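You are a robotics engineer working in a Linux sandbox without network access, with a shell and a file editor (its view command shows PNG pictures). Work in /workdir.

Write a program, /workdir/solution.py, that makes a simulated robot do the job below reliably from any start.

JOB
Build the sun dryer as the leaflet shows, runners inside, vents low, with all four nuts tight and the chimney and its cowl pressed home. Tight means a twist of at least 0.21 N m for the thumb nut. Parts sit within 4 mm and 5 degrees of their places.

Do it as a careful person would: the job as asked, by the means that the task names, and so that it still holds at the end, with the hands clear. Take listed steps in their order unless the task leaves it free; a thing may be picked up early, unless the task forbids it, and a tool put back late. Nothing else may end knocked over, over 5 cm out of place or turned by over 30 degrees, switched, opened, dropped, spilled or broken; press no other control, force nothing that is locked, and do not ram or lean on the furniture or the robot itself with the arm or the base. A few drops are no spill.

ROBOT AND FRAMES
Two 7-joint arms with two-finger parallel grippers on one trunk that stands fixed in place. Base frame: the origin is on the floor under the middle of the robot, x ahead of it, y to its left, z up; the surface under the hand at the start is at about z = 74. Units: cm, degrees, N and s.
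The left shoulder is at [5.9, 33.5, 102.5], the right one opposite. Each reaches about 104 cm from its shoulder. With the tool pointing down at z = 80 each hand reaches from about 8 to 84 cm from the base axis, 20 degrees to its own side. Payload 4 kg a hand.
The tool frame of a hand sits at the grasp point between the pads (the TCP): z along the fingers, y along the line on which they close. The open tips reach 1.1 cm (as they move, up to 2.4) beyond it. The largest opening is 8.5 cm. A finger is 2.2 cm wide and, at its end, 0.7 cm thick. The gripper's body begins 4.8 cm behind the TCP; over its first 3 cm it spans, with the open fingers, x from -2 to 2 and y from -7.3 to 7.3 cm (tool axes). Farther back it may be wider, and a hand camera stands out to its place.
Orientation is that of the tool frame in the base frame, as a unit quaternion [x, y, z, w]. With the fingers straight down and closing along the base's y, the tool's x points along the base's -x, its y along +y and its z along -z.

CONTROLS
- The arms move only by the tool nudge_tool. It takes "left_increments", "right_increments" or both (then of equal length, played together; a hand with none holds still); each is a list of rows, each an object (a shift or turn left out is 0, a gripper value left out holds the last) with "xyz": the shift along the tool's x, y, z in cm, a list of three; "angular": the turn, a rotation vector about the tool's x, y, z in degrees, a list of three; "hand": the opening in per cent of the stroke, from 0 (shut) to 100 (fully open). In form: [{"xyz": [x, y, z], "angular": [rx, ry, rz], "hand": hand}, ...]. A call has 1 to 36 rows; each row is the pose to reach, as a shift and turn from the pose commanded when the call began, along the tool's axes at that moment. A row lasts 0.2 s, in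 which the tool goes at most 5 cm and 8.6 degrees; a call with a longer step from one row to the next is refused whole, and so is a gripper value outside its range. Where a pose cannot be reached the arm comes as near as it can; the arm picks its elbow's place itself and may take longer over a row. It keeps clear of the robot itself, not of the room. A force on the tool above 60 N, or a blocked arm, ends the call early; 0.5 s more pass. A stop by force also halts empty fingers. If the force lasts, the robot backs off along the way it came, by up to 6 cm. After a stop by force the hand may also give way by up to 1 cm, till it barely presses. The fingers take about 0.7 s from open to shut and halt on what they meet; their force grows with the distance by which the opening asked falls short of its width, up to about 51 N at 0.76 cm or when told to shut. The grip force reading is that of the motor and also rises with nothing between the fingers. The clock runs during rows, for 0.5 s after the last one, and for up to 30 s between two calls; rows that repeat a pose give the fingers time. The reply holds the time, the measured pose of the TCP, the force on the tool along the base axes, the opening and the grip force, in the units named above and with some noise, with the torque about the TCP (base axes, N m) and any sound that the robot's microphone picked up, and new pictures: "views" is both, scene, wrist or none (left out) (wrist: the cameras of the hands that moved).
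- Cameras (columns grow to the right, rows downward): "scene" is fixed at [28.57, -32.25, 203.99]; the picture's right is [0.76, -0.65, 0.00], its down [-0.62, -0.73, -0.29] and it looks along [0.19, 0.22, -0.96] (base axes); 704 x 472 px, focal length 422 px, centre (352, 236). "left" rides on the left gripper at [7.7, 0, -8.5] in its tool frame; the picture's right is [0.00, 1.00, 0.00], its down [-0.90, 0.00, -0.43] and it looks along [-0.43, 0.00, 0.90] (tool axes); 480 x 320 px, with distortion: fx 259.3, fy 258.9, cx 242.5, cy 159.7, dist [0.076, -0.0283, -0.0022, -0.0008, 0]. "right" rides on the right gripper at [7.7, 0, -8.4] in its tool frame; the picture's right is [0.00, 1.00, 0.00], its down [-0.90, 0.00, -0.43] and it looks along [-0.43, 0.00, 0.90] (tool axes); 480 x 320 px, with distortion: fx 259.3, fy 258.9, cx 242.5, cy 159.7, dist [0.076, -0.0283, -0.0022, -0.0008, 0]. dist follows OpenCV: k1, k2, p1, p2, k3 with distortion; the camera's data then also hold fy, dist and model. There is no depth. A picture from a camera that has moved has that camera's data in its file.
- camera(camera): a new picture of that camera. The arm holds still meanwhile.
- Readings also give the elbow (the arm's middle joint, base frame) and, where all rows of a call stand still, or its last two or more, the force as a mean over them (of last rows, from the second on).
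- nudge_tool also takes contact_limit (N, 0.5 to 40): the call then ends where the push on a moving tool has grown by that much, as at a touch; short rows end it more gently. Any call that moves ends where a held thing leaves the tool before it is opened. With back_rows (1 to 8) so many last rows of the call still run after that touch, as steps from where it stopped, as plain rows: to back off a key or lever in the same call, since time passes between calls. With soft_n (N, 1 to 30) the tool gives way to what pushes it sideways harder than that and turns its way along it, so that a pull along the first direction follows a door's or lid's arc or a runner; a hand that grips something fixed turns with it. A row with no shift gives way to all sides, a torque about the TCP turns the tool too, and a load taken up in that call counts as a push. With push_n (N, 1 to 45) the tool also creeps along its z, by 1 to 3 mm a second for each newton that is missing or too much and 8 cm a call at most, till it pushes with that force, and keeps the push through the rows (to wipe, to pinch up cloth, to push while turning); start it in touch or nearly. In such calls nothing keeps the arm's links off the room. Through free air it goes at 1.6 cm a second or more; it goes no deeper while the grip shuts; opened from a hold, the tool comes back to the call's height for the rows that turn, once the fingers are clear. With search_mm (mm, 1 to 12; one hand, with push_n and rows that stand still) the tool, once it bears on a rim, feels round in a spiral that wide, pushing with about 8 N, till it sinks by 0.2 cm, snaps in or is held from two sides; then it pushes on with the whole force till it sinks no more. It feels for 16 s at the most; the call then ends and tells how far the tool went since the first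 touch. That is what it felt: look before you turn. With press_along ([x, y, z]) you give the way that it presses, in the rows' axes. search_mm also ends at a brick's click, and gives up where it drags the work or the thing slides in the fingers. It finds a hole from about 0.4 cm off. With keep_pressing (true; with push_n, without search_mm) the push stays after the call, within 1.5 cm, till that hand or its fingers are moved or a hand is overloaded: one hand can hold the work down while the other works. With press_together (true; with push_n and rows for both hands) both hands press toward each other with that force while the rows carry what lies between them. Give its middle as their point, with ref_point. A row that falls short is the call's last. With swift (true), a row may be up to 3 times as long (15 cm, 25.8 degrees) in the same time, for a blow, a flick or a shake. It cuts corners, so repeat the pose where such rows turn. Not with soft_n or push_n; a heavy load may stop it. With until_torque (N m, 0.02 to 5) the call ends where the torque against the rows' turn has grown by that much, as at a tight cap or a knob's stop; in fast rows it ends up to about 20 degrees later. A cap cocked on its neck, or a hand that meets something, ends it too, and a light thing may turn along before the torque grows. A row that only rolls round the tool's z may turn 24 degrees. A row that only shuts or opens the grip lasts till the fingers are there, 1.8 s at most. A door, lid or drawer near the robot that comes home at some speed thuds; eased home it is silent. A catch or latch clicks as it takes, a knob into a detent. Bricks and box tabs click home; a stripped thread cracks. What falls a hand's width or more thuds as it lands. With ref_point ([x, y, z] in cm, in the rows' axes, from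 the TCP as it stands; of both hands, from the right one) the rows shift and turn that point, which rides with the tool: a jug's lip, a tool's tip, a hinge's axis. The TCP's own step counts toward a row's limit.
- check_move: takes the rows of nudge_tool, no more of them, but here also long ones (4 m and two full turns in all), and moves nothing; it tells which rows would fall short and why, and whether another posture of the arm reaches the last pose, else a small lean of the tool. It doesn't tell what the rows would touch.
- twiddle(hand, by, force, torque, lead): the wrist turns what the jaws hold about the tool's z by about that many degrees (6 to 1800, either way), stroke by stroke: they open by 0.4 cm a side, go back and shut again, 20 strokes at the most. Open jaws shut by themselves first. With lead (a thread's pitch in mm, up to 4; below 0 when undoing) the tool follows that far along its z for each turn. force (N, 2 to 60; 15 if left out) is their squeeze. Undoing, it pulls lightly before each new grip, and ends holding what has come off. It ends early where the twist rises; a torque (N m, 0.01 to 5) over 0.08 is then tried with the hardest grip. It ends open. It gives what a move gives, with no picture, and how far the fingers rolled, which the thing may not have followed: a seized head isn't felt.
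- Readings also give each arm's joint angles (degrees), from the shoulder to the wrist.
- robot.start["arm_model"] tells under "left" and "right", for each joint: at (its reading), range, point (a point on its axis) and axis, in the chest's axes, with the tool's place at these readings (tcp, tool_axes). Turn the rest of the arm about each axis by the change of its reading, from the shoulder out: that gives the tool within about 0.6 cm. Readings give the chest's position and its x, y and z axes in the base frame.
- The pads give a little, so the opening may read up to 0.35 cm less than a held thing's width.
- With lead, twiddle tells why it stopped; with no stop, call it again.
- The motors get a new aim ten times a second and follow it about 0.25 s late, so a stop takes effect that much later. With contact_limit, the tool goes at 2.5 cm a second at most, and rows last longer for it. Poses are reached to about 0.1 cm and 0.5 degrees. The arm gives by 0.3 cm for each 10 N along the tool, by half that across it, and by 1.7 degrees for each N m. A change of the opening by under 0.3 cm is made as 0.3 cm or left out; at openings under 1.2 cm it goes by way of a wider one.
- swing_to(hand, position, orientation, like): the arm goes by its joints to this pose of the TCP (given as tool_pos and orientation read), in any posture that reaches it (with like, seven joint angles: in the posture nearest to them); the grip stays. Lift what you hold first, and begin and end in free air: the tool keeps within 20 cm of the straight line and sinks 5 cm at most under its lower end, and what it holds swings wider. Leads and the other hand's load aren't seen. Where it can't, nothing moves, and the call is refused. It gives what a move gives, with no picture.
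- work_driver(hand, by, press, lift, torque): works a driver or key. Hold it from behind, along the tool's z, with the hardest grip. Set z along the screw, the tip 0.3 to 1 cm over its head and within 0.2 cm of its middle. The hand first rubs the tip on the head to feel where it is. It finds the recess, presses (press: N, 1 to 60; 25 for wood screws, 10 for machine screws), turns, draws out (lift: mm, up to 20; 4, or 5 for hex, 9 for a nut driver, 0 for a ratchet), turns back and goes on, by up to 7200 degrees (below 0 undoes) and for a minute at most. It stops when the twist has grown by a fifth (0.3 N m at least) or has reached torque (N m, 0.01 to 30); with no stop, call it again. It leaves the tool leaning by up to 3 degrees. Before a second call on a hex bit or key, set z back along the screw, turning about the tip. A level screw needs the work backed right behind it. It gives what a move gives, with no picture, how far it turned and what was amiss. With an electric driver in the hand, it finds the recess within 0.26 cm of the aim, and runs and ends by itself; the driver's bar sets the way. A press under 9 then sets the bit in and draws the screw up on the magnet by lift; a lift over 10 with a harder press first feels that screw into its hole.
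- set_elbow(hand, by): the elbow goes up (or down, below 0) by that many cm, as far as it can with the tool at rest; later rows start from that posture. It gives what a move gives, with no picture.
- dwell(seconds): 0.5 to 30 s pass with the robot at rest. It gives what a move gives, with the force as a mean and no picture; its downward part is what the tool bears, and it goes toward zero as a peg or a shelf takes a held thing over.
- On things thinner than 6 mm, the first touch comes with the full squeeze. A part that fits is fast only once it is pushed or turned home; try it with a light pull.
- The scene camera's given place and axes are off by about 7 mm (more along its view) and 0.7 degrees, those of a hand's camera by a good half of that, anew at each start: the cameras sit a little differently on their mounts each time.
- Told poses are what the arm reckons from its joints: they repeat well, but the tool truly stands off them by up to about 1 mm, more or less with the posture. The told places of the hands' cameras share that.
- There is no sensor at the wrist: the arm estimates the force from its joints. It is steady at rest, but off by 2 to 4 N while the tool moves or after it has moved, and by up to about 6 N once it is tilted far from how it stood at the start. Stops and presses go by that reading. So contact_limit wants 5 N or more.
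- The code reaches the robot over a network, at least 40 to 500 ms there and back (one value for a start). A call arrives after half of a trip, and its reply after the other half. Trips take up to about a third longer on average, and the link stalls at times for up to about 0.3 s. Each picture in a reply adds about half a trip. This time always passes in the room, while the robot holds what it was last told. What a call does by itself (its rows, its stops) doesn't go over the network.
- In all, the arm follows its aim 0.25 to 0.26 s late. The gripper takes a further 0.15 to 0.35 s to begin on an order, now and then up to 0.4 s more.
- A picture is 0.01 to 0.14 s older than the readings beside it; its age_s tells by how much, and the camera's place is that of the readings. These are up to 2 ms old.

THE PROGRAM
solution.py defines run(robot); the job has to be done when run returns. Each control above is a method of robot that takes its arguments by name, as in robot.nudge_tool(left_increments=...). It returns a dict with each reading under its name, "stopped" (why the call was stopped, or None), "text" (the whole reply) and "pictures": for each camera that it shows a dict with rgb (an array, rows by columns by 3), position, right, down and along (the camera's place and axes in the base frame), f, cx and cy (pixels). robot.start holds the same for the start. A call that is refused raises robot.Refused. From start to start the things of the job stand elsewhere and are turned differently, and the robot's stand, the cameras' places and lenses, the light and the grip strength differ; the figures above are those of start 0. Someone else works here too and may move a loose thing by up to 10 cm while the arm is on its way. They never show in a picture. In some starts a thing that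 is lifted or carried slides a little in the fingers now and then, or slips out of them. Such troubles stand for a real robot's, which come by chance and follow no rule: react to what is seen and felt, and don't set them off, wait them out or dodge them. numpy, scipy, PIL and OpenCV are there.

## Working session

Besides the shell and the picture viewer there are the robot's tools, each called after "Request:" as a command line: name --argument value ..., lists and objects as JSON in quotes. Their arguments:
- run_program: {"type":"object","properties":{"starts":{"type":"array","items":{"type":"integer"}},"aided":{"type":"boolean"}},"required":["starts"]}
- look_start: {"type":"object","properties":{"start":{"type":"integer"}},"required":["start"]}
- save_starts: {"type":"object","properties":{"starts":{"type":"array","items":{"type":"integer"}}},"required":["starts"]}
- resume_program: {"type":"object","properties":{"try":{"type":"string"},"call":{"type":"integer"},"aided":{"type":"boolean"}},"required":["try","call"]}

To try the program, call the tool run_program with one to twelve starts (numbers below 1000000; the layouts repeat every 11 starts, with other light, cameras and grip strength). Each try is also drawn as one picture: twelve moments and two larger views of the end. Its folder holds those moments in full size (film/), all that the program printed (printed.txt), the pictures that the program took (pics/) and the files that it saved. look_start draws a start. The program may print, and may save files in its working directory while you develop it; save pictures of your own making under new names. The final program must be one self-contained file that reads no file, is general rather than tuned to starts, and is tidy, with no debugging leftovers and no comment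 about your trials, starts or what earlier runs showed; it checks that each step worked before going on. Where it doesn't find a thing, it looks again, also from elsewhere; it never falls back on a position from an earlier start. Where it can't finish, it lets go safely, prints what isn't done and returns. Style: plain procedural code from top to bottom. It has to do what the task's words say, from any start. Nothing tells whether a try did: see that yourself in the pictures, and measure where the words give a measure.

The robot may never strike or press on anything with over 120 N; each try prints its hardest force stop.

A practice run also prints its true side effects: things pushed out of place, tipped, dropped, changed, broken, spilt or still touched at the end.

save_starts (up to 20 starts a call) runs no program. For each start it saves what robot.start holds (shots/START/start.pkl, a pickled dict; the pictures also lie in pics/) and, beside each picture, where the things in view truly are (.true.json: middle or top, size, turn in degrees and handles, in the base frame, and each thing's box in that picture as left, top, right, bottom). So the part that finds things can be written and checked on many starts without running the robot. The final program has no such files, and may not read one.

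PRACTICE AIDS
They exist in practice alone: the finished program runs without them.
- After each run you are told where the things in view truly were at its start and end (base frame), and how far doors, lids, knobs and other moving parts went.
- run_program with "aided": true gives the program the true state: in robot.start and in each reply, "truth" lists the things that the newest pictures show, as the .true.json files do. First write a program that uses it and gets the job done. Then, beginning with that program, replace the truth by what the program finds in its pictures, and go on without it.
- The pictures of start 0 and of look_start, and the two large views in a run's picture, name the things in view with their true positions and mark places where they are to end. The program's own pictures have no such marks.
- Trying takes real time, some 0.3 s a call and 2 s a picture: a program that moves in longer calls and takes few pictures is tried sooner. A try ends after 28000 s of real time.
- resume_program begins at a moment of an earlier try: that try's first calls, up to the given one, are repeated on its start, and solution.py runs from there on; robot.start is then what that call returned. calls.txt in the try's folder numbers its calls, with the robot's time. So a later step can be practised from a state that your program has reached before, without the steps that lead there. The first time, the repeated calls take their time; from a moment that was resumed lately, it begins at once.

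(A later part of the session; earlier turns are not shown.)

```bash
cd /workdir; ls; ls dev dev/src; wc -l dev/src/* dev/*.py
```

```text
dev
pics
runs
shots
solution.py
start0
view
dev:
build.sh
cal1.py
debug.py
lib0.py
m_survey.py
meas.py
mont.py
src
t.py
tools.py

dev/src:
00_head.py
10_poses.py
20_shapes.py
30_models.py
40_vision.py
50_arm.py
   24 dev/src/00_head.py
   65 dev/src/10_poses.py
  112 dev/src/20_shapes.py
  100 dev/src/30_models.py
  167 dev/src/40_vision.py
  296 dev/src/50_arm.py
   22 dev/cal1.py
   28 dev/debug.py
  124 dev/lib0.py
    7 dev/m_survey.py
   59 dev/meas.py
   13 dev/mont.py
    6 dev/t.py
   80 dev/tools.py
 1103 total
```

```bash
cd /workdir; cat dev/src/00_head.py dev/src/10_poses.py dev/src/20_shapes.py dev/src/30_models.py
```

```text
"""Builds the sun dryer with two arms.

Every part is found in the hand cameras' pictures and measured by fitting the edges of its model; it is measured
once more in the hand before it is put in, and checked in its place afterwards.
Poses are 4 x 4 matrices; units are cm, degrees and N.
"""
import functools
import itertools

import cv2
import numpy as np
from scipy import ndimage
from scipy.spatial.transform import Rotation

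HANDS = ("left", "right")
OTHER = {"left": "right", "right": "left"}
X, Y, Z = np.eye(3)
S = {}  # the robot, its last readings and what is known of the table


class Trouble(Exception):
    """A step did not go as planned; the caller looks again and retries."""


# ---------------------------------------------------------------- poses

def shift(*v):
    T = np.eye(4)
    T[:3, 3] = v[0] if len(v) == 1 else v
    return T


def turn(axis, degrees=1.0):
    T = np.eye(4)
    T[:3, :3] = Rotation.from_rotvec(np.asarray(axis, float) * degrees, degrees=True).as_matrix()
    return T


def frame(origin, z, x):
    """The pose at origin with this z axis and its x axis as near to x as can be."""
    z = unit(z)
    x = unit(x - np.dot(x, z) * z)
    T = shift(origin)
    T[:3, :3] = np.stack([x, np.cross(z, x), z], 1)
    return T


def inv(T):
    return np.linalg.inv(T)


def unit(v):
    return v / np.maximum(np.linalg.norm(v, axis=-1, keepdims=True), 1e-9)


def apply(T, points):
    return np.asarray(points, float) @ T[:3, :3].T + T[:3, 3]


def rotvec(T):
    return Rotation.from_matrix(T[:3, :3]).as_rotvec(degrees=True)


def heading(T):
    return np.degrees(np.arctan2(T[1, 0], T[0, 0]))


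def angle(a, b):
    return np.degrees(np.arccos(np.clip(np.dot(unit(a), unit(b)), -1, 1)))


def apart(A, B):
    """Distance and angle between two poses."""
    return np.linalg.norm(A[:3, 3] - B[:3, 3]), np.linalg.norm(rotvec(inv(A) @ B))


def raised(T, dz):
    return shift(0, 0, dz) @ T


def twist(v):
    """The pose for a shift v[:3] and a turn v[3:] in radians."""
    return shift(v[:3]) @ turn(np.degrees(v[3:]))


def untwist(T):
    return np.r_[T[:3, 3], np.radians(rotvec(T))]


# ---------------------------------------------------------------- shapes
# A shape has edges and solids. An edge sample is a row: point, tangent, the normals of its two faces, and a radius
# if it lies on the outline of a cylinder (the point is then on the axis). A solid is a row: middle, half sizes,
# whether it is round, and its colour.

PLAIN, DARK, LIGHT, BLACK, RED, WHITE = range(6)


def edge(a, b, n1, n2, step=0.5):
    a, b = np.array(a, float), np.array(b, float)
    length = np.linalg.norm(b - a)
    count = max(2, int(length / step))
    return [np.r_[a + (b - a) * (i + 1) / (count + 1), (b - a) / length, n1, n2, 0] for i in range(count)]


def prism(outline, z0, z1, step=0.5):
    """Edges of an upright prism; the outline runs anticlockwise."""
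    points = np.c_[np.array(outline, float), np.zeros(len(outline))]
    normals = unit(np.cross(np.roll(points, -1, 0) - points, Z))
    rows = []
    for i, (a, b) in enumerate(zip(points, np.roll(points, -1, 0))):
        rows += edge(a + z1 * Z, b + z1 * Z, Z, normals[i], step) + edge(a + z0 * Z, b + z0 * Z, -Z, normals[i], step)
        if np.cross(normals[i - 1], normals[i])[2] > 0:
            rows += edge(a + z0 * Z, a + z1 * Z, normals[i - 1], normals[i], step)
    return rows


def rectangle(x0, x1, y0, y1):
    return [(x0, y0), (x1, y0), (x1, y1), (x0, y1)]


def polygon(radius, count, x=0.0, y=0.0):
    turns = (np.arange(count) + 0.5) * 2 * np.pi / count
    return np.c_[x + radius * np.cos(turns), y + radius * np.sin(turns)]


def opening(outline, z, step=0.5, up=Z):
    """The rim of a hole in a flat face."""
    points = np.c_[np.array(outline, float), np.full(len(outline), z)]
    return [row for a, b in zip(points, np.roll(points, -1, 0)) for row in edge(a, b, up, 0 * Z, step)]


def ring(radius, z, face, x=0.0, y=0.0, hole=False, count=24):
    rows = []
    for out in np.c_[polygon(1, count), np.zeros(count)]:
        rows.append(np.r_[np.array([x, y, z]) + radius * out, np.cross(Z, out), face, 0 * Z if hole else out, 0])
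    return rows


def solid(x0, x1, y0, y1, z0, z1, colour=PLAIN, is_round=0):
    return [(x0 + x1) / 2, (y0 + y1) / 2, (z0 + z1) / 2, (x1 - x0) / 2, (y1 - y0) / 2, (z1 - z0) / 2, is_round, colour]


def box(x0, x1, y0, y1, z0, z1, colour=PLAIN, step=0.5):
    return prism(rectangle(x0, x1, y0, y1), z0, z1, step), [solid(x0, x1, y0, y1, z0, z1, colour)]


def cylinder(radius, z0, z1, colour=PLAIN, step=0.25, count=24):
    rows = ring(radius, z1, Z, count=count) + ring(radius, z0, -Z, count=count)
    for side in (-1, 1):
        rows += [np.r_[row[:12], side * radius] for row in edge(z0 * Z, z1 * Z, 0 * Z, 0 * Z, step)]
    return rows, [solid(-radius, radius, -radius, radius, z0, z1, colour, 1)]


def corners(row):
    outline = polygon(row[3], 12) if row[6] else np.array(rectangle(-row[3], row[3], -row[4], row[4]))
    return row[:3] + np.array([(x, y, z) for z in (-row[5], row[5]) for x, y in outline])


def skeleton(solids, step=1.0):
    """Points along the edges of the solids, for finding collisions."""
    points = []
    for row in solids:
        low, high = np.split(corners(row), 2)
        for a, b in itertools.chain(zip(low, high), zip(low, np.roll(low, 1, 0)), zip(high, np.roll(high, 1, 0))):
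            points += list(np.linspace(a, b, 2 + int(np.linalg.norm(b - a) / step)))
    return np.unique(np.round(points, 3), axis=0).reshape(-1, 3)


def shape(*pieces):
    solids = np.array([row for _, rows in pieces for row in rows], float).reshape(-1, 8)
    return {"edges": np.array([row for rows, _ in pieces for row in rows]).reshape(-1, 13),
            "solids": solids, "points": skeleton(solids)}


def depth_outside(points, solids):
    """The least distance of the points from the solids; below zero inside."""
    local = points[:, None] - solids[None, :, :3]
    over = np.abs(local) - solids[None, :, 3:6]
    radial = np.linalg.norm(local[..., :2], axis=2) - solids[None, :, 3]
    over[..., 0] = np.where(solids[:, 6] > 0, radial, over[..., 0])
    over[..., 1] = np.where(solids[:, 6] > 0, -9, over[..., 1])
    return (np.linalg.norm(np.maximum(over, 0), axis=2) + np.minimum(over.max(2), 0)).min(initial=99)


def blocked(points, eye, solids, grow):
    """Which of the points are hidden from the eye by the solids, grown by so much."""
    half = solids[None, :, 3:6] + grow
    start = points[:, None] - solids[None, :, :3]
    way = (eye - points)[:, None] + 1e-9
    a, b = (-half - start) / way, (half - start) / way
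    near, far = np.minimum(a, b).max(2), np.maximum(a, b).min(2)
    if solids[:, 6].any():
        square = (way[..., :2] ** 2).sum(2)
        middle = -(start[..., :2] * way[..., :2]).sum(2) / square
        spread = middle ** 2 - ((start[..., :2] ** 2).sum(2) - half[..., 0] ** 2) / square
        root = np.where(spread > 0, np.sqrt(np.abs(spread)), -1)
        near = np.where(solids[:, 6] > 0, np.maximum(near, middle - root), near)
        far = np.where(solids[:, 6] > 0, np.minimum(far, middle + root), far)
    return ((near < far) & (far > 0) & (near < 1)).any(1)


# ---------------------------------------------------------------- the hand and the kit

FULL_OPENING = 8.5
DOWN = turn(Y, 180)  # fingers straight down, the camera on the side of -x
SOCKET_X, SOCKET_Y = 13.2, 9.2
CORNERS = ((-1, -1), (1, -1), (1, 1), (-1, 1))
WALL_HEIGHT, RUNNER_TOP, SCREEN_HEIGHT, LID_THICKNESS, LID_HOLES = 11.0, 4.4, 2.8, 1.2, 7.8
TENON, STUD, SPIGOT, CHIMNEY_HEIGHT, PLUG, STEM = 1.7, 2.3, 1.0, 7.5, 1.2, 2.0


def finger_tip(width):
    """How far the finger tips reach beyond the TCP; they swing forward as they close."""
    return 2.4 + 5.7 * (np.sqrt(1 - (width / 11.4 - 0.1) ** 2) - 1)


def hand_shape(width, with_wrist=True):
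    return rounded_hand_shape(round(float(width), 1), with_wrist)


@functools.cache
def rounded_hand_shape(width, with_wrist):
    tip, gap = finger_tip(width), width / 2
    rows = [solid(-2, 2, -4.3, 4.3, -9, -4.8)]
    for y0, y1, half, z0, z1 in ((gap, gap + 0.7, 1.1, tip - 4, tip), (gap + 0.6, gap + 1.3, 0.8, tip - 4, tip - 0.6),
                                 (gap + 0.1, gap + 3.2, 1.4, tip - 5.5, tip - 3.3),
                                 (max(gap - 1, 0.1), gap + 3.4, 1.95, tip - 8, tip - 4.3),
                                 (0, max(gap + 3.2, 6.4), 1.95, -9.5, tip - 6.3)):
        rows += [solid(-half, half, y0, y1, z0, z1), solid(-half, half, -y1, -y0, z0, z1)]
    if with_wrist:
        rows += [solid(-3.9, 3.9, -3.9, 3.9, -15, -8.5, is_round=1), solid(-4.7, 4.7, -4.7, 4.7, -35, -14, is_round=1),
                 solid(3, 10.3, -1.8, 1.8, -12.5, -7.3), solid(3, 8.5, -4.8, 4.8, -18.5, -14)]
    return shape(([], rows))


def base_shape():
    sockets = [(opening(np.array(rectangle(-0.7, 0.7, -0.7, 0.7)) + (SOCKET_X * x, SOCKET_Y * y), 0, 0.25), []) for x, y in CORNERS]
    return shape(box(-15.5, 15.5, -11.5, 11.5, -2.0, 0, DARK, 0.7), *sockets)


def post_shape():
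    """The origin is at the shoulder; the grooves face +x and +y."""
    side, groove, floor = 1.2, 0.34, 0.6
    outline = [(-side, -side), (side, -side), (side, -groove), (floor, -groove), (floor, groove), (side, groove),
               (side, side), (groove, side), (groove, floor), (-groove, floor), (-groove, side), (-side, side)]
    return shape((prism(outline, 0, WALL_HEIGHT, 0.4), [solid(-side, side, -side, side, 0, WALL_HEIGHT, LIGHT)]),
                 ([], [solid(-0.68, 0.68, -0.68, 0.68, -TENON, 0)]),
                 cylinder(0.265, WALL_HEIGHT, WALL_HEIGHT + STUD - 0.1, count=8))


def screen_shape():
    fields = [(opening(rectangle(x0, x1, -7, 7), SCREEN_HEIGHT), []) for x0, x1 in ((-11.5, -0.7), (0.7, 11.5))]
    bars = [solid(*bar, 0, SCREEN_HEIGHT, LIGHT) for bar in ((-12.7, 12.7, -7.8, -7), (-12.7, 12.7, 7, 7.8), (-12.7, -11.5, -7, 7),
                                                            (-0.7, 0.7, -7, 7), (11.5, 12.7, -7, 7))]
    return shape((prism(rectangle(-12.7, 12.7, -7.8, 7.8), 0, SCREEN_HEIGHT), bars + [solid(-11.5, 11.5, -7, 7, 0, 0.2)]), *fields)


def lid_shape():
    top = LID_THICKNESS
    rims = opening(rectangle(-11.8, 11.8, -7.62, -2.6), top) + opening(rectangle(-11.8, 11.8, 2.6, 7.62), top)
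    rims += ring(1.52, top, Z, LID_HOLES, hole=True) + ring(0.28, top, Z, -LID_HOLES, hole=True, count=10)
    for x, y in CORNERS:
        rims += ring(0.4, top, Z, SOCKET_X * x, SOCKET_Y * y, hole=True, count=12)
    bars = [solid(*bar, 0, top, DARK) for bar in ((-15, 15, -10.8, -7.6), (-15, 15, 7.6, 10.8), (-15, -11.8, -7.6, 7.6),
                                                  (11.8, 15, -7.6, 7.6), (-11.8, 6.4, -2.6, 2.6), (9.2, 11.8, -2.6, 2.6))]
    return shape((prism(rectangle(-15, 15, -10.8, 10.8), 0, top) + rims, bars + [solid(-11.8, 11.8, -7.6, 7.6, 0.05, top - 0.2)]),
                 box(-2.78, 2.78, -0.78, 0.78, top, 3.7, LIGHT))


def nut_shape():
    """The origin is under the boss; flats face x and y."""
    rims = ring(0.3, 1.7, Z, hole=True, count=10) + ring(0.3, 0, -Z, hole=True, count=10)
    return shape((prism(polygon(1.46, 8), 0.4, 1.7, 0.28) + rims, [solid(-1.35, 1.35, -1.35, 1.35, 0.4, 1.7, RED, 1)]),
                 cylinder(0.8, 0, 0.4, RED, count=16))


SHAPES = {
    "base": base_shape(),
    "post": post_shape(),
    "end wall": shape(box(-8.5, 8.5, -0.31, 0.31, 0, WALL_HEIGHT, LIGHT), box(-7, 7, 0.3, 1.08, RUNNER_TOP - 1, RUNNER_TOP, DARK)),
    "vented wall": shape(box(-12.5, 12.5, -0.31, 0.31, 0, WALL_HEIGHT, LIGHT)),
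    "heat plate": shape(box(-11.86, 11.86, -8.7, 8.7, 0, 0.2, BLACK), box(-3.48, 3.48, -0.3, 0.3, 0.2, 2.8, BLACK)),
    "screen": screen_shape(),
    "lid": lid_shape(),
    "nut": nut_shape(),
    "chimney": shape(cylinder(1.6, 0.4, CHIMNEY_HEIGHT, BLACK), cylinder(1.88, 0, 0.4, BLACK, 0.12), cylinder(1.5, -SPIGOT, 0, BLACK)),
    "cowl": shape((ring(2.4, 3.1, Z, hole=True, count=40), [solid(-2.4, 2.4, -2.4, 2.4, 2.2, 3.1, PLAIN, 1), solid(-2.4, 2.4, -2.4, 2.4, 3.05, 3.1, WHITE, 1),
                                                           solid(-0.8, 0.8, -0.8, 0.8, 3.1, 3.7, WHITE, 1), solid(-1.2, 1.2, -1.2, 1.2, 0, 2.2, PLAIN, 1)])),
    "thermometer": shape((ring(2.0, 3.25, Z, hole=True, count=40), [solid(-2, 2, -2, 2, STEM, 3.2, PLAIN, 1), solid(-1.9, 1.9, -1.9, 1.9, 3.2, 3.25, WHITE, 1),
                                                                   solid(-0.2, 0.2, -0.2, 0.2, 0, STEM, PLAIN, 1)])),
    "post rack": shape(box(-3, 3, -11, 11, 0, 2.6, DARK)),
    "wall rack": shape(box(-7, 7, -6.8, 6.8, 0, 3.4, DARK)),
    "nut stand": shape(box(-9.5, 9.5, -2.2, 2.2, 0, 1.2, DARK)),
    "block": shape(box(-3, 3, -3, 3, 0, 2.4, DARK)),
}


def make_thing(kind, pose):
    return {"kind": kind, "shape": SHAPES[kind], "pose": pose}
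```

```bash
cd /workdir; cat dev/src/40_vision.py
```

```text
# ---------------------------------------------------------------- measuring in pictures
# A shot is a picture with the tool's pose. A thing is a dict with its shape, its pose and, while it is carried,
# the hand that holds it; the pose is then in the frame of that tool.

CONTRAST = np.array([[0.3, 0.3, 0.2], [1.0, -1.0, 0.0], [0.35, 0.35, -0.7]], np.float32)


def told_pose(picture):
    return frame(picture["position"], np.array(picture["along"]), np.array(picture["right"]))


def make_shot(hand, picture, tools, widths):
    rgb = picture["rgb"].astype(np.float32)
    lens = (picture["f"], picture.get("fy", picture["f"]), picture["cx"], picture["cy"], *picture.get("dist", np.zeros(5)))
    return {"hand": hand, "rgb": rgb, "contrast": cv2.GaussianBlur(rgb @ CONTRAST.T, (0, 0), 0.6), "lens": lens,
            "told": tools[hand] @ S["mount"][hand], "tools": tools, "widths": widths, "wobble": np.eye(4)}


def eye_pose(shot):
    return shot["told"] @ S["mount error"][shot["hand"]] @ shot["wobble"]


def to_pixels(shot, points):
    """Pixels of points in the camera's frame; those out of sight land outside the picture."""
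    fx, fy, cx, cy, k1, k2, p1, p2, k3 = shot["lens"]
    depth = np.maximum(points[..., 2], 1e-3)
    x, y = points[..., 0] / depth, points[..., 1] / depth
    r2 = x * x + y * y
    radial = np.where(r2 < 2, 1 + r2 * (k1 + r2 * (k2 + r2 * k3)), 1e3)
    return np.stack([fx * (x * radial + 2 * p1 * x * y + p2 * (r2 + 2 * x * x)) + cx - 0.5,
                     fy * (y * radial + 2 * p2 * x * y + p1 * (r2 + 2 * y * y)) + cy - 0.5], -1)


def project(shot, points):
    return to_pixels(shot, apply(inv(eye_pose(shot)), points))


def inside(shot, pixels, margin):
    rows, columns = shot["rgb"].shape[:2]
    return (pixels > margin).all(-1) & (pixels < np.array([columns, rows]) - 1 - margin).all(-1)


def sample(image, pixels):
    grid = pixels.astype(np.float32).reshape(len(pixels), -1, 2)
    values = cv2.remap(image, grid, None, cv2.INTER_LINEAR, borderMode=cv2.BORDER_REPLICATE)
    return values.reshape(pixels.shape[:-1] + image.shape[2:])


def pose_in(shot, thing):
    return shot["tools"][thing["hand"]] @ thing["pose"] if thing.get("hand") else thing["pose"]


def hidden(shot, points, things, grow=0.1):
    """Which points are hidden by these things or by the hands."""
    eye = eye_pose(shot)[:3, 3]
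    screens = [(pose_in(shot, thing), thing["shape"]["solids"], grow) for thing in things]
    screens += [(tool, hand_shape(shot["widths"][hand], hand != shot["hand"])["solids"], 0.1) for hand, tool in shot["tools"].items()]
    result = np.zeros(len(points), bool)
    for pose, solids, margin in screens:
        if len(solids) and len(points):
            back = inv(pose)
            result |= blocked(apply(back, points), apply(back, eye), solids, margin)
    return result


def visible_edges(shot, thing, others):
    """The thing's edge samples that the shot shows: points and tangents in its frame, and which are outlines."""
    pose = pose_in(shot, thing)
    eye = apply(inv(pose), eye_pose(shot)[:3, 3])
    rows = thing["shape"]["edges"]
    points, tangents, radius = rows[:, :3].copy(), rows[:, 3:6], rows[:, 12]
    limb = radius != 0
    if limb.any():
        to_eye = (eye - points[limb]) * [1, 1, 0]
        cos = np.minimum(np.abs(radius[limb]) / np.maximum(np.linalg.norm(to_eye, axis=1), 1e-6), 1)[:, None]
        points[limb] += (np.abs(radius[limb, None]) * cos * unit(to_eye)
                         + radius[limb, None] * np.sqrt(1 - cos ** 2) * np.cross(Z, unit(to_eye)))
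    sight = unit(eye - points)
    facing = np.stack([(rows[:, 6:9] * sight).sum(1), (rows[:, 9:12] * sight).sum(1)], 1)
    outline = limb | ((facing.max(1) > 0.05) & (facing.min(1) <= 0.03))
    keep = (outline | (facing.min(1) > 0.25)) & (np.abs((tangents * sight).sum(1)) < 0.98)
    keep &= inside(shot, project(shot, apply(pose, points)), 5)
    if len(thing["shape"]["solids"]):
        keep[keep] = ~blocked(points[keep], eye, thing["shape"]["solids"], -0.02)
    keep[keep] = ~hidden(shot, apply(pose, points[keep] + 0.3 * sight[keep]), [t for t in others if t is not thing])
    return points[keep], tangents[keep], outline[keep]


def match_edges(shot, pixels, normals, reach):
    """For each pixel the offset along its normal to the likeliest edge, and that edge's contrast."""
    steps = np.arange(-reach - 1, reach + 1.01, 0.5)
    along = np.stack([-normals[:, 1], normals[:, 0]], 1)
    grid = (pixels[:, None, None] + steps[None, :, None, None] * normals[:, None, None]
            + np.array([-1, 0, 1])[None, None, :, None] * along[:, None, None])
    profile = sample(shot["contrast"], grid).mean(2)
    slope = np.linalg.norm(profile[:, 2:] - profile[:, :-2], axis=2)
    peak = (slope[:, 1:-1] >= slope[:, :-2]) & (slope[:, 1:-1] >= slope[:, 2:])
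    score = peak * np.sqrt(slope[:, 1:-1]) * np.exp(-0.5 * (steps[2:-2] / (0.8 * reach)) ** 2)
    best, row = score.argmax(1) + 1, np.arange(len(pixels))
    before, top, after = slope[row, best - 1], slope[row, best], slope[row, best + 1]
    fine = np.clip(0.5 * (before - after) / np.minimum(before - 2 * top + after, -1e-6), -1, 1)
    return steps[best + 1] + 0.5 * fine, top * (score.max(1) > 0)


def edge_terms(shot, thing, others, reach):
    """Offsets of the matched edges, their contrast, which are outlines, and how they change as thing and eye move."""
    points, tangents, outline = visible_edges(shot, thing, others)
    if not len(points):
        return None
    view = inv(eye_pose(shot)) @ pose_in(shot, thing)
    seen = apply(view, points)
    pixels = to_pixels(shot, seen)
    along = unit(to_pixels(shot, seen + 0.01 * tangents @ view[:3, :3].T) - pixels)
    normals = np.stack([along[:, 1], -along[:, 0]], 1)
    offsets, contrast = match_edges(shot, pixels, normals, reach)
    slope = np.stack([((to_pixels(shot, seen + 0.001 * axis) - pixels) * normals).sum(1) for axis in (X, Y, Z)], 1) / 0.001
    own = slope @ view[:3, :3]
    return offsets, contrast, outline, np.c_[own, np.cross(points, own)], -np.c_[slope, np.cross(seen, slope)]


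def fit(shots, loose, others=(), reaches=(8, 5, 3, 2, 2), wobble=None, mount=None, anchors=()):
    """Moves the loose things, given as (thing, play), till their edges lie on those in the shots.

    A play is how far a pose may be off, along and about the thing's own axes. With wobble each shot's camera may be
    off by such a play too, and with mount the cameras on their mounts. Anchors are measured but stay put.
    Gives for each loose thing and anchor the share of its outline that was found.
    """
    blocks = [(thing, "pose", play) for thing, play in loose]
    blocks += [(shot, "wobble", wobble) for shot in shots if wobble]
    blocks += [(S["mount error"], hand, mount) for hand in HANDS if mount]
    column = {(id(owner), key): 6 * i for i, (owner, key, _) in enumerate(blocks)}
    origins = [owner[key] if key == "pose" else np.eye(4) for owner, key, _ in blocks]
    stiffness = np.concatenate([1 / np.maximum(np.r_[play[:3], np.radians(play[3:])], 1e-6) ** 2 for *_, play in blocks] or [[]])
    things = [thing for thing, _ in loose] + list(anchors)
    others = list(others) + [thing for thing in things if not any(thing is other for other in others)]
    for reach in reaches:
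        rows, offsets, weights = [], [], []
        found = np.zeros((len(things), 2))
        for shot, (i, thing) in itertools.product(shots, enumerate(things)):
            terms = edge_terms(shot, thing, others, reach)
            if terms is None:
                continue
            offset, contrast, outline, by_thing, by_eye = terms
            row = np.zeros((len(offset), len(stiffness)))
            movers = [((id(thing), "pose"), by_thing), ((id(S["mount error"]), shot["hand"]), by_eye)]
            if thing.get("hand") != shot["hand"]:
                movers.append(((id(shot), "wobble"), by_eye))
            for key, slope in movers:
                if key in column:
                    row[:, column[key]:column[key] + 6] = slope
            rows.append(row)
            offsets.append(offset)
            weights.append(np.clip((contrast - 1.5) / 8, 0, 1) * np.where(outline, 1, 0.5 if reach <= 3 else 0.1))
            found[i] += (outline & (contrast > 3) & (np.abs(offset) < 1)).sum(), outline.sum()
        if not rows or not blocks:
            break
        rows, offsets, weights = np.vstack(rows), np.concatenate(offsets), np.concatenate(weights)
        drift = np.concatenate([untwist(inv(origin) @ owner[key]) for origin, (owner, key, _) in zip(origins, blocks)])
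        step = np.zeros(len(stiffness))
        for scale in np.geomspace(0.6 * reach, 0.2 * reach, 6):
            weight = weights / (1 + ((offsets - rows @ step) / scale) ** 2) ** 2 * 4 / reach ** 2
            step = np.linalg.solve((rows.T * weight) @ rows + np.diag(stiffness), (rows.T * weight) @ offsets - stiffness * drift)
        for i, (owner, key, _) in enumerate(blocks):
            owner[key] = owner[key] @ twist(step[6 * i:6 * i + 6])
    return list(found[:, 0] / (found[:, 1] + 3))
```

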